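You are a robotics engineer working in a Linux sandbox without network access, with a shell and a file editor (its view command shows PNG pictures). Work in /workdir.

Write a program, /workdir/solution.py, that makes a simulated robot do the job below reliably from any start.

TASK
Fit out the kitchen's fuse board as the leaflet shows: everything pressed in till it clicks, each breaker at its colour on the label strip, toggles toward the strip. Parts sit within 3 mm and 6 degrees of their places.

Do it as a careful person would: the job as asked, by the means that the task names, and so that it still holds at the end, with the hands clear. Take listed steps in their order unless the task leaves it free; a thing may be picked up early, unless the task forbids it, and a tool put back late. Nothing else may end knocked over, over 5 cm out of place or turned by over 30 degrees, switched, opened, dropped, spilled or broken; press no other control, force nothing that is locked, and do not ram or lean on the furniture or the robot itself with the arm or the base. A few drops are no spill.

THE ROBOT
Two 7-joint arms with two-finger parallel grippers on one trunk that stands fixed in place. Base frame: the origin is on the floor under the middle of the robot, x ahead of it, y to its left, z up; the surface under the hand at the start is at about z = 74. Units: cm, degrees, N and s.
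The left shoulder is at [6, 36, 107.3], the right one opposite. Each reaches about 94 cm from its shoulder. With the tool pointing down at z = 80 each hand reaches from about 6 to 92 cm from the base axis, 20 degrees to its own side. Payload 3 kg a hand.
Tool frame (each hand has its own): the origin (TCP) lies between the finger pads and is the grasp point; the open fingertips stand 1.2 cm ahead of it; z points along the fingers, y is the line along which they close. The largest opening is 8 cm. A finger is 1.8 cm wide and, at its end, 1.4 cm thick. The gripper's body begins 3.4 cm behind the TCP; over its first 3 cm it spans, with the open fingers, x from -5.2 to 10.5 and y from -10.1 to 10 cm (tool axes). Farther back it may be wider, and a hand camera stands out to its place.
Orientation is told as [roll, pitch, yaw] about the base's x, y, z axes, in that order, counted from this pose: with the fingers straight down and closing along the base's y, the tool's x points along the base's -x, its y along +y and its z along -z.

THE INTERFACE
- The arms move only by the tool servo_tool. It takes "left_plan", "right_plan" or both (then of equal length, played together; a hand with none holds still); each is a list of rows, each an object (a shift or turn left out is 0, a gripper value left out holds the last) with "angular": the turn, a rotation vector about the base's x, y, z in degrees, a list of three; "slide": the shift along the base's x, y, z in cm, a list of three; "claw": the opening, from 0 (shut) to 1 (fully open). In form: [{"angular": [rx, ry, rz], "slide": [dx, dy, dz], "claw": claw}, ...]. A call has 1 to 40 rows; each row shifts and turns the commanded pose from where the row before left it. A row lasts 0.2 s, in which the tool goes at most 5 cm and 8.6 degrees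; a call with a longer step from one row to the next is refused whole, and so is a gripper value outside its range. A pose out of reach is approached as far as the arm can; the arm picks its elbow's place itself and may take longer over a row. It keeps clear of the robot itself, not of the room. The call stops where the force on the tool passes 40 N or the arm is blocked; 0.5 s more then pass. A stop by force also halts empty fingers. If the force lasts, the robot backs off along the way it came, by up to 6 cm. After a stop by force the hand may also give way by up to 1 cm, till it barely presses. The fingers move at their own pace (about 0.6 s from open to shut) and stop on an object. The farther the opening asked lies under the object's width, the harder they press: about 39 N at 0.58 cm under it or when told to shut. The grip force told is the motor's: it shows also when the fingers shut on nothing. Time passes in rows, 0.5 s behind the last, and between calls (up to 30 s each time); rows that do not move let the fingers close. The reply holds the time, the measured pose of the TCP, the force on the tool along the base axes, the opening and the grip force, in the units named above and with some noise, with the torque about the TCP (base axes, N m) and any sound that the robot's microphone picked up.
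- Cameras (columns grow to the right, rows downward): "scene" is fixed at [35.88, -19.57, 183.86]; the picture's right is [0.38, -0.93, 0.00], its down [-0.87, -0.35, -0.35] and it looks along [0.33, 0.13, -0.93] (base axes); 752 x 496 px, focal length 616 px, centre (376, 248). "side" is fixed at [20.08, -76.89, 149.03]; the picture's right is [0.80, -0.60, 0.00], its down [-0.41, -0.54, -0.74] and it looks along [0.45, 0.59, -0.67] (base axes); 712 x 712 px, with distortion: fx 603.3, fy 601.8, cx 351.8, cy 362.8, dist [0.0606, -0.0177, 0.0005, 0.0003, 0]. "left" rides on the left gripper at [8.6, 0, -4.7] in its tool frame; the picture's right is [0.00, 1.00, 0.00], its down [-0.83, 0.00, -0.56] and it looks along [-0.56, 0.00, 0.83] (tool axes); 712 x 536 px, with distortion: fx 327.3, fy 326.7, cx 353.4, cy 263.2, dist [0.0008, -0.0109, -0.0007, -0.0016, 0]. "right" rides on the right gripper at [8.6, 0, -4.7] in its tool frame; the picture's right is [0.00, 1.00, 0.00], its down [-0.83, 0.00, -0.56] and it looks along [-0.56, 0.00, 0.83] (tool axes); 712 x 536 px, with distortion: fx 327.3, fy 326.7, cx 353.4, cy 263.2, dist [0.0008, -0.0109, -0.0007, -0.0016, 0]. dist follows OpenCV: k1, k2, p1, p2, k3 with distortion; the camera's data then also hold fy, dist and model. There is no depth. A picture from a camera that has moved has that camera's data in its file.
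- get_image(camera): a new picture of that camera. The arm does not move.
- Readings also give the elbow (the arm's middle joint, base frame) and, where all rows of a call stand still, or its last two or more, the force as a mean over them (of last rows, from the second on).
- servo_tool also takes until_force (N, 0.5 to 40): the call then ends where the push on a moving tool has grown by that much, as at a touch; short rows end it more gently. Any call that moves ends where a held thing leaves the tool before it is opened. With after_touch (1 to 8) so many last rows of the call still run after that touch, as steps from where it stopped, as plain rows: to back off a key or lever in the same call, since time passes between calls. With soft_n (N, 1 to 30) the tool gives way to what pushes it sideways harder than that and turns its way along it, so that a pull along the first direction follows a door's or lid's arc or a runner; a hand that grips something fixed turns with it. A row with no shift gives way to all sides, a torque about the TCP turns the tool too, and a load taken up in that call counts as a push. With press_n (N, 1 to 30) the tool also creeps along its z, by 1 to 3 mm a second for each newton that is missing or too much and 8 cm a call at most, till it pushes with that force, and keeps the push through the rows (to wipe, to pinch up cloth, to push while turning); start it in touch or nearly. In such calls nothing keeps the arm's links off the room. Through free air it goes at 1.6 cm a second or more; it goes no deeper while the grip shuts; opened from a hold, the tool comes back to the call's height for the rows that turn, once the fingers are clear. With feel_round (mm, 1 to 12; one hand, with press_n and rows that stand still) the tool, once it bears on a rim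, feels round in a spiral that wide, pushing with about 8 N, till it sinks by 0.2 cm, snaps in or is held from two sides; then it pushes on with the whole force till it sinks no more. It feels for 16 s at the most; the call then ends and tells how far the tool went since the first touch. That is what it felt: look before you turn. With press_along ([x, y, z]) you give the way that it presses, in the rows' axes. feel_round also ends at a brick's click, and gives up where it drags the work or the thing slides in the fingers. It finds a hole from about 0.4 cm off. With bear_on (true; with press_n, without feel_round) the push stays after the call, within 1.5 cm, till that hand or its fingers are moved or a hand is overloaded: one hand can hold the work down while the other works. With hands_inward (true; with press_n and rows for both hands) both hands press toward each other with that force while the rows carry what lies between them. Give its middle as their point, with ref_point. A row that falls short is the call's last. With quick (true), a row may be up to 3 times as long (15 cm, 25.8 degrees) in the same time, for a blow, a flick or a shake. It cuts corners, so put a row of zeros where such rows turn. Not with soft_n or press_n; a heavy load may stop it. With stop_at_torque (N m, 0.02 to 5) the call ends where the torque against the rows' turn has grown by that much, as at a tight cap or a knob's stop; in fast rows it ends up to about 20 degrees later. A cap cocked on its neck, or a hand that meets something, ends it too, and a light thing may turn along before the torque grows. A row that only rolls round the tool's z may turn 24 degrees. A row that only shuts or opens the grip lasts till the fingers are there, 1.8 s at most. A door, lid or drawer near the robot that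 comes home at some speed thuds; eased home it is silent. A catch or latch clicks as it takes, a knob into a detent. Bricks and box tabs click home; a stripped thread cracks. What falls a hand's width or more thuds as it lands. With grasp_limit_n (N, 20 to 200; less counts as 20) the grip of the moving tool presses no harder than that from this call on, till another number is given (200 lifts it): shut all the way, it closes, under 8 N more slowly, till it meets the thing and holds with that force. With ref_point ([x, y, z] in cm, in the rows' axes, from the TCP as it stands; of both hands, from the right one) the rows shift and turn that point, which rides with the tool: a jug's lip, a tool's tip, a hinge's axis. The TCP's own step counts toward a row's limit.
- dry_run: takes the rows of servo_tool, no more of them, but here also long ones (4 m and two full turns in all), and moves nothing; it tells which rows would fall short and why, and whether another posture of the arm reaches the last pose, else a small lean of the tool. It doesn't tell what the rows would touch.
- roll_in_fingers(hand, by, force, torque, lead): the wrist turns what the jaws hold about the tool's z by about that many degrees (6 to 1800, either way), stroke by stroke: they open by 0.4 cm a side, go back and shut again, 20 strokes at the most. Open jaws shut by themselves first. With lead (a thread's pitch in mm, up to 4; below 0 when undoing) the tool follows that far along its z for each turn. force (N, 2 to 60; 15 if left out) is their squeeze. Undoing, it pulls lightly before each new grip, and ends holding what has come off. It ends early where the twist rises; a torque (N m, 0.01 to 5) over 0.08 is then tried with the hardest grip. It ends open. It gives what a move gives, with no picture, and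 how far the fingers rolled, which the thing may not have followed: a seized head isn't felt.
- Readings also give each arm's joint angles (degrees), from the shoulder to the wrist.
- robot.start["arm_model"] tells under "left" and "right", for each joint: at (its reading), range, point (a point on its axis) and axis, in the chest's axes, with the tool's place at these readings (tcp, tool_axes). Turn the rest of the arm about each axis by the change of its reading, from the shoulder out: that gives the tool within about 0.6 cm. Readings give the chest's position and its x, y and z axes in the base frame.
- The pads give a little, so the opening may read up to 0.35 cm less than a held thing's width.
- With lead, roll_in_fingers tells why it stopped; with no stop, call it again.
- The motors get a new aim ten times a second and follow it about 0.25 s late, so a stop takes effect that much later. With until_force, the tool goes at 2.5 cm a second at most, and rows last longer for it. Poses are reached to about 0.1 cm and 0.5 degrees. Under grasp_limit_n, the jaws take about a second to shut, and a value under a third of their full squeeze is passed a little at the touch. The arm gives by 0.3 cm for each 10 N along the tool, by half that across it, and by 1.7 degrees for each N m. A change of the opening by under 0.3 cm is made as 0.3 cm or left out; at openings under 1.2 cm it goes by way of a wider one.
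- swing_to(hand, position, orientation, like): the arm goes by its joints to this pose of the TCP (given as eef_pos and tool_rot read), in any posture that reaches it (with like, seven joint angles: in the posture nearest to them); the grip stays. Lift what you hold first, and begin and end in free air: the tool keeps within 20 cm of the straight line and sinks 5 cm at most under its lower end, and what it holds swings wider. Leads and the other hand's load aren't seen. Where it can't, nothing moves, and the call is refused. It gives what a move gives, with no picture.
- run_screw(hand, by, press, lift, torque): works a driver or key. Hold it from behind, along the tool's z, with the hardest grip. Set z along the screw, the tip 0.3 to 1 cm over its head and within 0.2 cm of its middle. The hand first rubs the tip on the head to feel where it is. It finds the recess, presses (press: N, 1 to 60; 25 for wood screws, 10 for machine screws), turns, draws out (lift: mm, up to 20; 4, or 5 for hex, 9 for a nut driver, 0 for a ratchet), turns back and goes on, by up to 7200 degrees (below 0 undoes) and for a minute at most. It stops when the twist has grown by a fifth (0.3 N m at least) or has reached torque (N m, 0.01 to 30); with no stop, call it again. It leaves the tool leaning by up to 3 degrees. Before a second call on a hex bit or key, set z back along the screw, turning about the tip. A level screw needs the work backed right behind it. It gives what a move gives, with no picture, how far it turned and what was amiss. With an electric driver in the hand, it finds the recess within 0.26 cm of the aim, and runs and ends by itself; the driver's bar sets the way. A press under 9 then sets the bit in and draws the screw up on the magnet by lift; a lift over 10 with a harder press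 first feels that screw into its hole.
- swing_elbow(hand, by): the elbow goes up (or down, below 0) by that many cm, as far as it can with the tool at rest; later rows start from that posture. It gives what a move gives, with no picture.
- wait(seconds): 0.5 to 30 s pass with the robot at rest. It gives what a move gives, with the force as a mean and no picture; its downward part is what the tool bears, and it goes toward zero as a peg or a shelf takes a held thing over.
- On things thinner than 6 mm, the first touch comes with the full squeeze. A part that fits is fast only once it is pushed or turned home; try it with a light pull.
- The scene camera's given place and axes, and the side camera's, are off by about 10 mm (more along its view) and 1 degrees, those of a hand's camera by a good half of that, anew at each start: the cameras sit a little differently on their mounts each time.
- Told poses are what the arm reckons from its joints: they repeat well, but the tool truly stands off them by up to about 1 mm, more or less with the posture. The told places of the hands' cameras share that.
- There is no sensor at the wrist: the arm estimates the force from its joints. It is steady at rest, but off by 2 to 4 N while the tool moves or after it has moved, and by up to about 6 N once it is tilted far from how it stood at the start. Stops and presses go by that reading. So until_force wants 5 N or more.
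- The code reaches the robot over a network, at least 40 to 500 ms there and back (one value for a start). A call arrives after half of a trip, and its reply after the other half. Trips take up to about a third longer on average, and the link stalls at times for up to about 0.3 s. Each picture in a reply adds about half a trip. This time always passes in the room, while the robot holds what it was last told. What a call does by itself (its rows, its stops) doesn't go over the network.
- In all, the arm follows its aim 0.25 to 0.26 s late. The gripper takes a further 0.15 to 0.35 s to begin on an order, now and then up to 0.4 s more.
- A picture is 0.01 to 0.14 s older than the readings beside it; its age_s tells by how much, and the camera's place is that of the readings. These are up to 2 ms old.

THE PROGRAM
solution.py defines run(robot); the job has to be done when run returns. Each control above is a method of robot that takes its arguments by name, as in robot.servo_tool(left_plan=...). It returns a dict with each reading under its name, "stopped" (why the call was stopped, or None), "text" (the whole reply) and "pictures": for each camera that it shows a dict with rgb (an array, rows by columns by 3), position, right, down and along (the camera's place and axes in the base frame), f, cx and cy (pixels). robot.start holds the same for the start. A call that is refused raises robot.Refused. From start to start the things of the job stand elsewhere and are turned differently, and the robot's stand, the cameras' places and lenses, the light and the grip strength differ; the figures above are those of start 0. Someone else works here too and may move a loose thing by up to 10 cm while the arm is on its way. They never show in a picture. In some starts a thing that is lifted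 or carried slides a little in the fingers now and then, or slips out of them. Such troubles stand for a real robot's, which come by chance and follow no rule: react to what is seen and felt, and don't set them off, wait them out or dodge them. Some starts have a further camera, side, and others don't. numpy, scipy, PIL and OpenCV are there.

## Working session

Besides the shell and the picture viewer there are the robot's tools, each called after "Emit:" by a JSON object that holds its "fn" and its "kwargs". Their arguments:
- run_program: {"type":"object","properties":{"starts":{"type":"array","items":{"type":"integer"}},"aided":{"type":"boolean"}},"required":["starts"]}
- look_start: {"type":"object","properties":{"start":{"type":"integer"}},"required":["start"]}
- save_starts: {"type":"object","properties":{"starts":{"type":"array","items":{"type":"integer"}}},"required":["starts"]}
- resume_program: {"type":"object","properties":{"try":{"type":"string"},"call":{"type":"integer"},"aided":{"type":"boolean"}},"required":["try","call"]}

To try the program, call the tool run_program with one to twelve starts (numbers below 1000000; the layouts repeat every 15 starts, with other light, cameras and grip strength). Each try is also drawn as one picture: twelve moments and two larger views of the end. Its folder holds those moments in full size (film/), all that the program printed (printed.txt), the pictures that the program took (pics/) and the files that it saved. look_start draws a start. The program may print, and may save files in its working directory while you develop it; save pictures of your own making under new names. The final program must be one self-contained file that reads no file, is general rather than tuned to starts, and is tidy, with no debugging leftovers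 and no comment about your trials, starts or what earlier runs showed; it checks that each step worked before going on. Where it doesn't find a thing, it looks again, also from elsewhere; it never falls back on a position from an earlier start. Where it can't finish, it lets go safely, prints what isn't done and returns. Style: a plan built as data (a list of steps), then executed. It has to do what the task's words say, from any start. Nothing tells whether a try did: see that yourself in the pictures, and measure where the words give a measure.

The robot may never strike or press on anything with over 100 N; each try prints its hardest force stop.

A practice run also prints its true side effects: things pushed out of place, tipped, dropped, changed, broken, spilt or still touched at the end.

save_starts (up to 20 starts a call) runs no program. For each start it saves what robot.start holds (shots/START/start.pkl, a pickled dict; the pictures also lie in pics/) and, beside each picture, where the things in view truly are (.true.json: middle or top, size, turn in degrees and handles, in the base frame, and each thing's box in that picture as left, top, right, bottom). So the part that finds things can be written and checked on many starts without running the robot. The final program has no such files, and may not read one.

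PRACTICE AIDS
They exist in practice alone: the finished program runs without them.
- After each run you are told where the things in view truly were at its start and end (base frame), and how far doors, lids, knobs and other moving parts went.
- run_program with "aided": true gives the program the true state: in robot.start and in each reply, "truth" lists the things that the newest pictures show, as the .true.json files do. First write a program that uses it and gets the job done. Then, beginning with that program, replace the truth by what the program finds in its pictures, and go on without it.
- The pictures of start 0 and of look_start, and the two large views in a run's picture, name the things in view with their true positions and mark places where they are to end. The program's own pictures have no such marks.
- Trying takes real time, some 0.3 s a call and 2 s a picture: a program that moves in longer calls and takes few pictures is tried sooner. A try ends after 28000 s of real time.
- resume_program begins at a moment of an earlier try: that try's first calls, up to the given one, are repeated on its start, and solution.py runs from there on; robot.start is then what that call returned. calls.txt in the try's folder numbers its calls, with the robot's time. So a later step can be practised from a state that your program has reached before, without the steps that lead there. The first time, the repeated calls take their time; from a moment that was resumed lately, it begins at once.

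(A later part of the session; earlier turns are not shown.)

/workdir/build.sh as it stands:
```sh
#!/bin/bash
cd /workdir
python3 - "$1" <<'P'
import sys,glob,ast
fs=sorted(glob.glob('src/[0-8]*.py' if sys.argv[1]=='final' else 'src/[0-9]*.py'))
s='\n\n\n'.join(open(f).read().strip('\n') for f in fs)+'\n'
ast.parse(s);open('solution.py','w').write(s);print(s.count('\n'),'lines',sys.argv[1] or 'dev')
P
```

```bash
cd /workdir; sed -n 185,250p runs/042_start1217/log.txt | cut -c1-330
```

```text
    c205 r n15  [74.93, -43.06, 102.3] [-0.3, 0.0, -90.2] F [-0.7, 1.2, -0.7] op 7.96 0.1 t 446.6 
    c206 elbow right [8.3, 29.3, -17.8, 85.9, 9.3, 66.6, 79.0] None
    c208 r n10  [73.6, -17.1, 96.24] [0.2, -0.1, -70.1] F [0.6, 1.7, -1.2] op 7.96 0.0 t 450.7 
    c210 r n13  [70.89, -17.05, 96.28] [0.2, 0.2, 0.1] F [1.7, -0.2, -2.5] op 7.96 0.0 t 454.2 
    c212 r n15  [75.03, -21.24, 96.36] [-0.1, 0.0, 90.2] F [0.9, 2.5, -3.4] op 7.96 0.0 t 458.1 
    c213 elbow right [-0.4, 34.6, 15.8, 86.2, -10.2, 60.5, -72.3] None
    c215 r n14  [71.3, -16.37, 93.6] [-0.2, 20.2, 170.2] F [0.8, 0.6, -2.4] op 7.96 0.1 t 462.7 
    c216 elbow right [12.7, 25.3, 4.8, 110.1, -23.0, 28.3, -134.6] None
    c218 l n3  [40.01, 62.99, 103.3] [0.0, 0.0, 0.1] F [-0.3, -0.1, 0.0] op 7.99 0.1 t 465.9 
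    c219 r n27  [40.05, -63.15, 103.23] [0.4, -0.5, -0.2] F [-0.6, 2.7, -0.6] op 7.96 0.0 t 472.0 
    c220 l n18  [75.07, 22.98, 102.32] [-0.2, 0.0, -90.0] F [-0.8, 0.2, 0.3] op 7.99 0.0 t 476.4 
    c221 elbow left [-5.0, 31.5, 20.3, 82.9, -11.2, 67.8, -73.2] None
    c223 l n15  [67.89, 15.97, 102.3] [0.2, 0.0, 0.0] F [0.8, 0.5, -0.2] op 7.99 0.0 t 481.2 
    c225 l n15  [75.0, 8.92, 102.34] [0.1, 0.1, 90.0] F [-0.2, 0.7, -0.6] op 7.99 0.1 t 485.2 
    c227 l n9  [67.54, -12.15, 96.29] [-0.1, 0.1, 70.1] F [0.9, 1.3, -0.6] op 7.99 0.1 t 487.9 
    c229 l n13  [66.42, -13.43, 96.32] [-0.1, 0.0, -0.1] F [0.1, 0.4, -0.4] op 7.99 0.0 t 491.4 
    c231 l n15  [69.85, -9.16, 96.31] [0.1, 0.1, -90.0] F [0.6, 1.5, -0.4] op 7.99 0.1 t 495.3 
    c232 elbow left [26.4, 54.1, 17.1, 52.8, -14.4, 74.7, -49.5] None
    c234 l n14  [70.09, -16.74, 93.7] [-0.3, 19.9, -170.5] F [-0.5, 0.5, -0.7] op 7.99 0.0 t 500.1 
    c235 elbow left [41.1, 57.9, 2.3, 52.1, -20.5, 59.2, -119.4] None
    c237 l n27  [40.07, 63.08, 103.19] [0.1, 0.1, 0.3] F [0.5, 0.3, -1.4] op 7.99 0.2 t 521.8 
    c238 r n29  [82.43, -31.57, 86.15] [-0.2, 0.3, -176.6] F [0.0, 2.2, -0.2] op 7.96 0.1 t 528.3 
    c240 r n15  [84.48, -29.19, 86.33] [0.1, 0.1, 93.4] F [1.1, 1.7, -0.4] op 7.96 0.0 t 532.2 
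    c242 r n15  [84.78, -31.41, 86.21] [-0.1, 0.0, 3.2] F [0.7, -0.1, 0.1] op 7.96 0.0 t 536.1 
    c244 r n15  [84.76, -33.66, 86.28] [0.1, 0.0, -86.7] F [1.4, 0.7, -1.5] op 7.96 0.1 t 540.1 
    c245 elbow right [11.5, 62.4, -18.6, 53.4, 17.9, 66.4, 81.9] None
  INSPECT green bar [ 84.63 -31.41  77.96] q0.83 4 -> [ 84.14 -31.63  77.79] up[-0.89  0.45  0.01] q1.01 [('green earth bar', [84.1, -31.6, 77.7], 89)]
parts t46 missing [] blub(93.6,22.1,36 q0.87) blub(81.5,14.0,-4 q0.59) redu(73.6,4.5,3 q0.82) puru(62.6,12.1,9 q0.66) bluu(60.3,18.1,-1 q0.71) orau(74.0,13.7,37 q0.71) greu(79.0,21.3,-2 q0.83) puru(64.4,-49.3,-1 q0.72) puru(60.1,-52.8,0 q0.71) orau(71.1,-45.3,-5 q0.74) greu(59.7,-37.9,-2 q0.75) blau(73.4,-38.2,4 q0.79) blau(60.8
MOVE c247 for green bar left rib: right green bar [ 84.14 -31.63  77.79] w0.0/0.0 tilt15 head75 st68.5 -> drag[ 82.88 -31.45] up90 tilt15 head75 st66.0 cost 95.1 t3.5
    c248 r n3  [84.77, -33.62, 86.28] [0.1, 0.0, -86.6] F [0.2, 0.3, -1.3] op 0.0 31.1 t 548.6 
    c249 r n26  [84.3, -33.63, 84.1] [0.1, -14.9, 75.1] F [0.4, 0.6, -2.1] op 0.0 30.9 t 554.5 
    c250 elbow right [-10.5, 59.4, 15.4, 63.4, 1.8, 55.2, -78.9] None
  place [ 0.04 -0.06 -0.  ]/[ 0.6 -0.1  0.5] share 0.79 True
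    c252 r n2  [84.3, -33.52, 84.11] [-0.4, -14.9, 74.6] F [0.2, 1.0, -1.9] op 0.0 30.4 t 556.8 
    c253 r n6 until=6  [84.32, -33.49, 81.78] [-0.4, -14.9, 74.6] F [1.7, 0.4, -1.6] op 0.0 30.9 t 558.6 
    c254 r n7 until=6  [84.37, -33.51, 81.25] [-0.3, -14.3, 74.6] F [1.7, -0.1, -0.6] op 0.0 30.6 t 560.3 ['stopped in row 5 (right hand): the force on the tool changed by as much as was asked; the ']
    c255 r n13 press=8  [83.79, -33.55, 81.27] [-1.2, -14.4, 74.8] F [1.9, 2.1, -1.8] op 0.0 0.0 t 562.6 ['stops so far: 1, the hardest at 40 N', 'stopped in row 8 (right hand): the force on the tool passed its limit at 40 N (the reading']
    c256 r n2  [83.81, -33.53, 85.82] [-1.2, -14.4, 74.8] F [2.6, 0.8, -1.9] op 0.0 0.0 t 563.7 ['stops so far: 1, the hardest at 40 N']
    c257 r n18  [79.32, -31.84, 86.03] [0.1, -0.1, -176.7] F [0.6, 2.6, -0.7] op 0.0 0.0 t 568.0 ['stops so far: 1, the hardest at 40 N']
    c258 elbow right [-12.7, 49.6, 21.7, 78.3, -19.9, 56.0, -170.0] None
    c260 r n15  [81.46, -29.42, 86.03] [0.1, 0.2, 93.2] F [-0.1, 0.9, 1.0] op 0.0 0.0 t 573.0 ['stops so far: 1, the hardest at 40 N']
    c262 r n15  [83.95, -31.53, 86.07] [0.0, -0.4, 3.3] F [0.6, 1.8, -1.6] op 0.0 0.0 t 576.9 ['stops so far: 1, the hardest at 40 N']
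    c264 r n15  [81.79, -33.85, 86.16] [0.1, 0.4, -86.6] F [0.7, 1.3, -1.3] op 0.0 0.0 t 580.8 ['stops so far: 1, the hardest at 40 N']
    c265 elbow right [11.9, 53.5, -15.6, 69.4, 15.0, 59.0, 81.2] None
  INSPECT green bar [ 81.64 -31.63  77.79] q1.00 4 -> [ 83.95 -31.65  77.76] up[ 0.89 -0.44  0.06] q1.08 [('green earth bar', [84.0, -31.6, 77.8], 87)]
MOVE c267 for green bar left rib: right green bar [ 83.95 -31.65  77.76] w0.0/0.0 tilt15 head75 st68.3 -> drag[ 82.69 -31.51] up87 tilt15 head75 st65.9 cost 95.3 t3.1
    c268 r n3  [81.78, -33.89, 86.09] [0.0, 0.4, -86.5] F [0.2, 0.9, -2.2] op 0.0 0.1 t 588.4 ['stops so far: 1, the hardest at 40 N']
    c269 r n26  [84.2, -33.64, 84.21] [-0.1, -15.2, 74.8] F [-0.1, 1.1, -0.7] op 0.0 0.0 t 594.2 ['stops so far: 1, the hardest at 40 N']
    c270 elbow right [-6.4, 58.0, 8.6, 64.3, 9.2, 54.7, -81.9] None
  place [-0.01  0.03 -0.02]/[-0.2 -0.2  0.3] share 0.81 True
    c272 r n2  [84.1, -33.57, 84.24] [-0.5, -14.6, 75.4] F [-0.4, 1.2, -1.1] op 0.0 0.1 t 596.8 ['stops so far: 1, the hardest at 40 N']
    c273 r n7 until=6  [84.17, -33.48, 81.72] [-0.4, -14.6, 74.8] F [0.8, 1.1, 0.1] op 0.0 0.0 t 598.9 ['stops so far: 1, the hardest at 40 N']
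    c274 r n7 until=6  [84.23, -33.51, 81.28] [-0.6, -14.6, 74.9] F [1.3, 1.0, 0.8] op 0.0 0.1 t 600.6 ['stops so far: 1, the hardest at 40 N', 'stopped in row 5 (right hand): the force on the tool changed by as much as was asked; the ']
    c275 r n13 press=8  [81.86, -33.58, 81.17] [-0.9, -14.9, 75.3] F [3.2, 2.0, 7.5] op 0.02 0.7 t 603.9 ['stops so far: 1, the hardest at 40 N']
    c276 r n2  [81.69, -33.62, 84.99] [-0.4, -15.0, 75.2] F [0.2, 1.4, -2.0] op 0.0 0.1 t 605.0 ['stops so far: 1, the hardest at 40 N']
    c277 r n18  [79.12, -31.71, 86.13] [0.2, -0.1, -176.9] F [-0.1, 1.9, -1.8] op 0.0 0.0 t 609.4 ['stops so far: 1, the hardest at 40 N']
    c278 elbow right [-4.9, 47.3, 11.1, 79.6, -10.2, 54.1, -174.3] None
    c280 r n15  [81.33, -29.45, 86.08] [0.3, 0.3, 93.7] F [-0.4, 1.0, -1.2] op 0.0 0.0 t 614.4 ['stops so far: 1, the hardest at 40 N']
    c282 r n15  [83.65, -31.58, 86.09] [-0.1, 0.0, 3.1] F [1.3, 1.1, -0.1] op 0.0 0.2 t 618.3 ['stops so far: 1, the hardest at 40 N']
    c283 elbow right [6.1, 57.8, -4.7, 59.8, 4.3, 62.6, -1.6] None
    c285 r n15  [81.6, -33.9, 86.11] [0.0, -0.1, -87.1] F [1.1, 1.2, -0.6] op 0.0 0.2 t 623.5 ['stops so far: 1, the hardest at 40 N']
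    c286 elbow right [3.4, 52.0, -2.7, 70.2, 2.3, 57.9, 87.5] None
  INSPECT green bar [ 81.45 -31.65  77.76] q1.00 4 -> [ 83.33 -31.68  77.89] up[-0.91  0.41 -0.02] q1.06 [('green earth bar', [83.4, -31.7, 77.9], 91)]
MOVE c288 for green bar left rib: right green bar [ 83.33 -31.68  77.89] w0.0/0.0 tilt15 head75 st67.3 -> drag[ 82.08 -31.71] up91 tilt15 head75 st64.8 cost 90.0 t2.9
    c289 r n3  [81.62, -33.88, 86.12] [-0.1, -0.1, -87.0] F [0.9, 1.6, -0.3] op 0.0 0.0 t 631.0 ['stops so far: 1, the hardest at 40 N']
    c290 r n26  [83.05, -33.68, 84.14] [-0.2, -14.9, 75.2] F [1.0, 0.9, -1.9] op 0.0 0.1 t 636.8 ['stops so far: 1, the hardest at 40 N']
```

```bash
cd /workdir; grep -E "^MOVE|INSPECT|^  !" runs/042_start1217/log.txt | cut -c1-230 | sed -n 5,40p; cat dev/t_last.py; python3 dev/t_last.py 042_start1217 238 266
```

```text
MOVE c125 for grommet middle hole: right grommet [ 83.93 -40.51  74.82] w3.0/4.6 tilt10 head-64 st68.5 -> SEAT tilt10 head0 st68.3 cost 1.3 t1.7
MOVE c148 for grommet right hole: left grommet [80.25 27.54 74.82] w3.0/4.6 tilt5 head-71 st66.0 -> park[71.49 -8.04] up0 tilt5 head-45 st69.0 cost 7.7 t9.0
MOVE c166 for grommet right hole: right grommet [71.49 -8.04 77.12] w3.0/4.6 tilt5 head45 st61.4 -> SEAT tilt5 head0 st67.9 cost 1.0 t6.8
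MOVE c186 for green bar left rib: right green bar [ 90.7  -39.83  75.25] w1.4/4.7 tilt30 head36 st69.9 -> park[ 71.49 -17.04] up0 tilt30 head0 st50.5 cost 19.0 t3.8
  !set_down: the part left the fingers
  INSPECT green bar [ 84.63 -31.41  77.96] q0.83 4 -> [ 84.14 -31.63  77.79] up[-0.89  0.45  0.01] q1.01 [('green earth bar', [84.1, -31.6, 77.7], 89)]
MOVE c247 for green bar left rib: right green bar [ 84.14 -31.63  77.79] w0.0/0.0 tilt15 head75 st68.5 -> drag[ 82.88 -31.45] up90 tilt15 head75 st66.0 cost 95.1 t3.5
  INSPECT green bar [ 81.64 -31.63  77.79] q1.00 4 -> [ 83.95 -31.65  77.76] up[ 0.89 -0.44  0.06] q1.08 [('green earth bar', [84.0, -31.6, 77.8], 87)]
MOVE c267 for green bar left rib: right green bar [ 83.95 -31.65  77.76] w0.0/0.0 tilt15 head75 st68.3 -> drag[ 82.69 -31.51] up87 tilt15 head75 st65.9 cost 95.3 t3.1
  INSPECT green bar [ 81.45 -31.65  77.76] q1.00 4 -> [ 83.33 -31.68  77.89] up[-0.91  0.41 -0.02] q1.06 [('green earth bar', [83.4, -31.7, 77.9], 91)]
MOVE c288 for green bar left rib: right green bar [ 83.33 -31.68  77.89] w0.0/0.0 tilt15 head75 st67.3 -> drag[ 82.08 -31.71] up91 tilt15 head75 st64.8 cost 90.0 t2.9
  INSPECT green bar [ 80.83 -31.68  77.89] q1.00 4 -> [ 82.26 -31.28  78.11] up[ 0.97 -0.24 -0.03] q1.05 [('green earth bar', [82.3, -31.3, 78.1], 92)]
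MOVE c308 for green bar left rib: right green module [ 59.66 -37.86  77.63] w4.5/6.1 tilt0 head88 st45.4 -> park[ 80.49 -49.54] up0 tilt0 head0 st66.9 cost 0.8 t49.6
MOVE c325 for green bar left rib: right black module [ 73.38 -38.21  77.63] w4.5/6.1 tilt0 head94 st59.0 -> park[ 72.99 -51.04] up0 tilt0 head120 st60.4 cost 0.9 t47.3
MOVE c343 for green bar left rib: right green bar [ 82.26 -31.28  78.11] w7.0/8.0 tilt47 head172 st58.4 -> park[ 69.99 -67.86] up15 tilt31 head77 st65.7 cost 23.9 t57.6
  INSPECT green bar [ 69.99 -67.54  75.25] q1.00 4 -> [ 69.96 -68.    75.25] up[0. 0. 1.] q1.11 [('green earth bar', [70.0, -68.0, 75.2], 0)]
MOVE c372 for green bar left rib: right green bar [ 69.96 -68.    75.25] w7.0/8.0 tilt0 head-87 st63.7 -> SEAT tilt0 head0 st70.0 cost 1.7 t2.4
MOVE c396 for blue bar middle rib: left blue bar [93.63 22.07 75.25] w1.4/4.7 tilt35 head-204 st70.8 -> park[ 71.49 -11.04] up0 tilt35 head-180 st63.3 cost 21.8 t10.0
MOVE c415 for blue bar middle rib: right blue bar [ 71.49 -11.04  77.55] w1.4/3.0 tilt0 head180 st61.9 -> SEAT tilt0 head90 st66.9 cost 2.4 t6.6
MOVE c439 for blue bar right rib: left orange module [73.98 13.69 77.63] w4.5/6.1 tilt0 head-53 st63.3 -> park[72.99 29.96] up0 tilt0 head-60 st59.0 cost 0.6 t8.8
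MOVE c456 for blue bar right rib: left blue bar [81.55 14.04 75.25] w1.4/3.0 tilt0 head-94 st70.4 -> park[71.49 -8.04] up0 tilt0 head-60 st69.5 cost 12.2 t4.1
MOVE c473 for blue bar right rib: right blue bar [71.49 -8.04 77.55] w7.0/8.0 tilt5 head30 st64.7 -> SEAT tilt5 head0 st66.7 cost 1.1 t5.4
MOVE c495 for red module label 1 of the strip: left red module [73.6   4.51 77.63] w4.5/6.1 tilt5 head-87 st65.4 -> SEAT tilt5 head-90 st67.6 cost 0.1 t2.9
MOVE c516 for black module label 2 of the strip: right black module [60.79  6.38 77.63] w4.5/6.1 tilt0 head103 st60.7 -> SEAT tilt0 head90 st62.5 cost 0.0 t3.6
MOVE c539 for purple module label 3 of the strip: right purple module [ 60.13 -52.85  77.63] w4.5/6.1 tilt0 head90 st48.4 -> SEAT tilt0 head90 st61.5 cost 0.9 t0.4
MOVE c562 for blue module label 4 of the strip: right blue module [60.33 18.09 77.63] w4.5/6.1 tilt0 head89 st67.9 -> SEAT tilt0 head90 st60.8 cost 1.0 t0.3
MOVE c586 for orange module label 5 of the strip: right orange module [ 71.11 -45.29  77.63] w4.5/6.1 tilt0 head85 st57.4 -> SEAT tilt0 head90 st60.3 cost 1.0 t0.3
MOVE c609 for green module label 6 of the strip: right green module [ 80.49 -49.54  77.64] w4.5/6.1 tilt0 head0 st66.9 -> SEAT tilt0 head90 st59.7 cost 0.9 t0.4
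  !press_home: the part left the fingers
  INSPECT green module [ 80.12 -44.25  77.63] q0.94 4 -> [ 80.13 -44.26  77.63] up[-0. -0.  1.] q0.82 []
MOVE c668 for green module label 6 of the strip: right green module [ 80.13 -44.26  77.63] w4.5/6.1 tilt0 head9 st65.8 -> SEAT tilt0 head90 st59.7 cost 3.2 t2.9
MOVE c691 for white module label 7 of the strip: right white module [ 76.9  -57.39  77.3 ] w4.5/6.1 tilt0 head95 st65.7 -> SEAT tilt0 head90 st59.2 cost 0.9 t0.5
MOVE c714 for black module label 8 of the strip: right black module [ 73.08 -51.06  77.63] w4.5/6.1 tilt0 head120 st60.5 -> SEAT tilt0 head90 st58.6 cost 0.0 t0.2
MOVE c736 for purple module label 9 of the strip: right purple module [ 64.36 -49.33  77.63] w4.5/6.1 tilt0 head89 st51.5 -> SEAT tilt0 head90 st58.0 cost 0.9 t0.3
MOVE c759 for purple module label 10 of the strip: right purple module [62.6  12.1  77.63] w4.5/6.1 tilt0 head99 st65.6 -> SEAT tilt0 head90 st57.7 cost 0.9 t0.3
MOVE c783 for orange module label 11 of the strip: left orange module [72.95 29.98 77.63] w4.5/6.1 tilt0 head-60 st58.9 -> park[68.49  7.46] up0 tilt0 head-120 st60.2 cost 8.3 t4.0
import sys,glob,os,json,cv2,numpy as np
r=glob.glob('/workdir/runs/'+sys.argv[1])[0];a,b=int(sys.argv[2]),int(sys.argv[3])
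fs=sorted((f for f in glob.glob(r+'/pics/*.png') if '/000_' not in f),key=lambda f:int(os.path.basename(f).split('_')[0]))
cs=[int(l.split()[0]) for l in open(r+'/calls.txt') if 'get_image' in l];ims=[]
for c,f in zip(cs,fs):
    if a<=c<=b:
        j=json.load(open(f[:-3]+'json'));print(c,os.path.basename(f),np.round(j['position'],1),np.round(j['along'],2))
        im=cv2.resize(cv2.imread(f)[::-1,::-1].copy(),(534,402));cv2.putText(im,str(c),(4,18),0,.6,(0,255,255),2);ims.append(im)
while len(ims)%3: ims.append(ims[0]*0)
cv2.imwrite('/workdir/v/a.png',np.vstack([np.hstack(ims[k:k+3]) for k in range(0,len(ims),3)]))
239 277_right.png [ 90.9 -31.   91. ] [-0.56 -0.03 -0.83]
241 279_right.png [ 85.  -37.7  91.1] [-0.04  0.56 -0.83]
243 281_right.png [ 76.2 -31.9  91. ] [ 0.56  0.03 -0.83]
246 284_right.png [ 84.2 -25.1  91.1] [ 0.04 -0.56 -0.83]
251 289_right.png [ 81.8 -42.8  86.5] [ 0.19  0.73 -0.65]
259 298_right.png [ 87.8 -31.3  90.8] [-0.56 -0.03 -0.83]
261 300_right.png [ 82.  -38.   90.8] [-0.03  0.56 -0.83]
263 302_right.png [ 75.3 -32.   90.8] [ 0.57  0.03 -0.82]
266 305_right.png [ 81.2 -25.4  90.9] [ 0.03 -0.56 -0.83]
```

View /workdir/v/a.png

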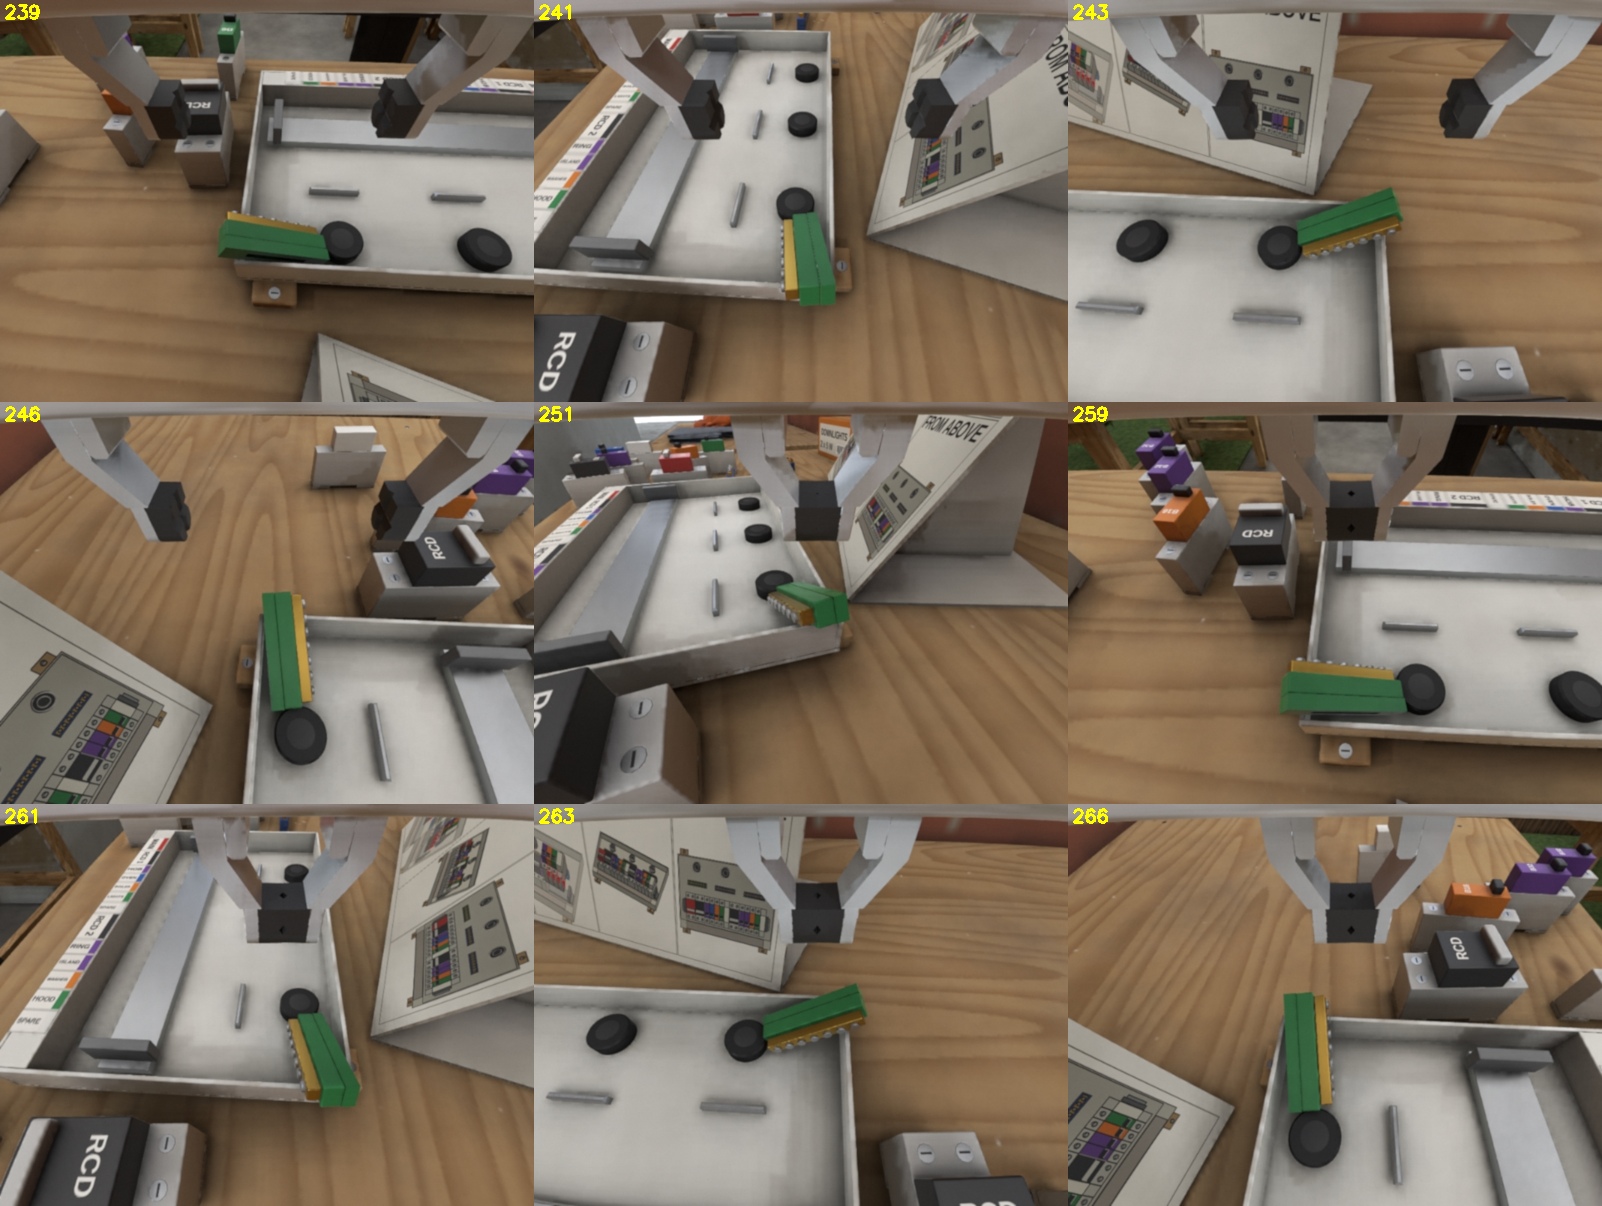

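```bash
cd /workdir; ./build.sh
```

```text
2013 lines dev
```

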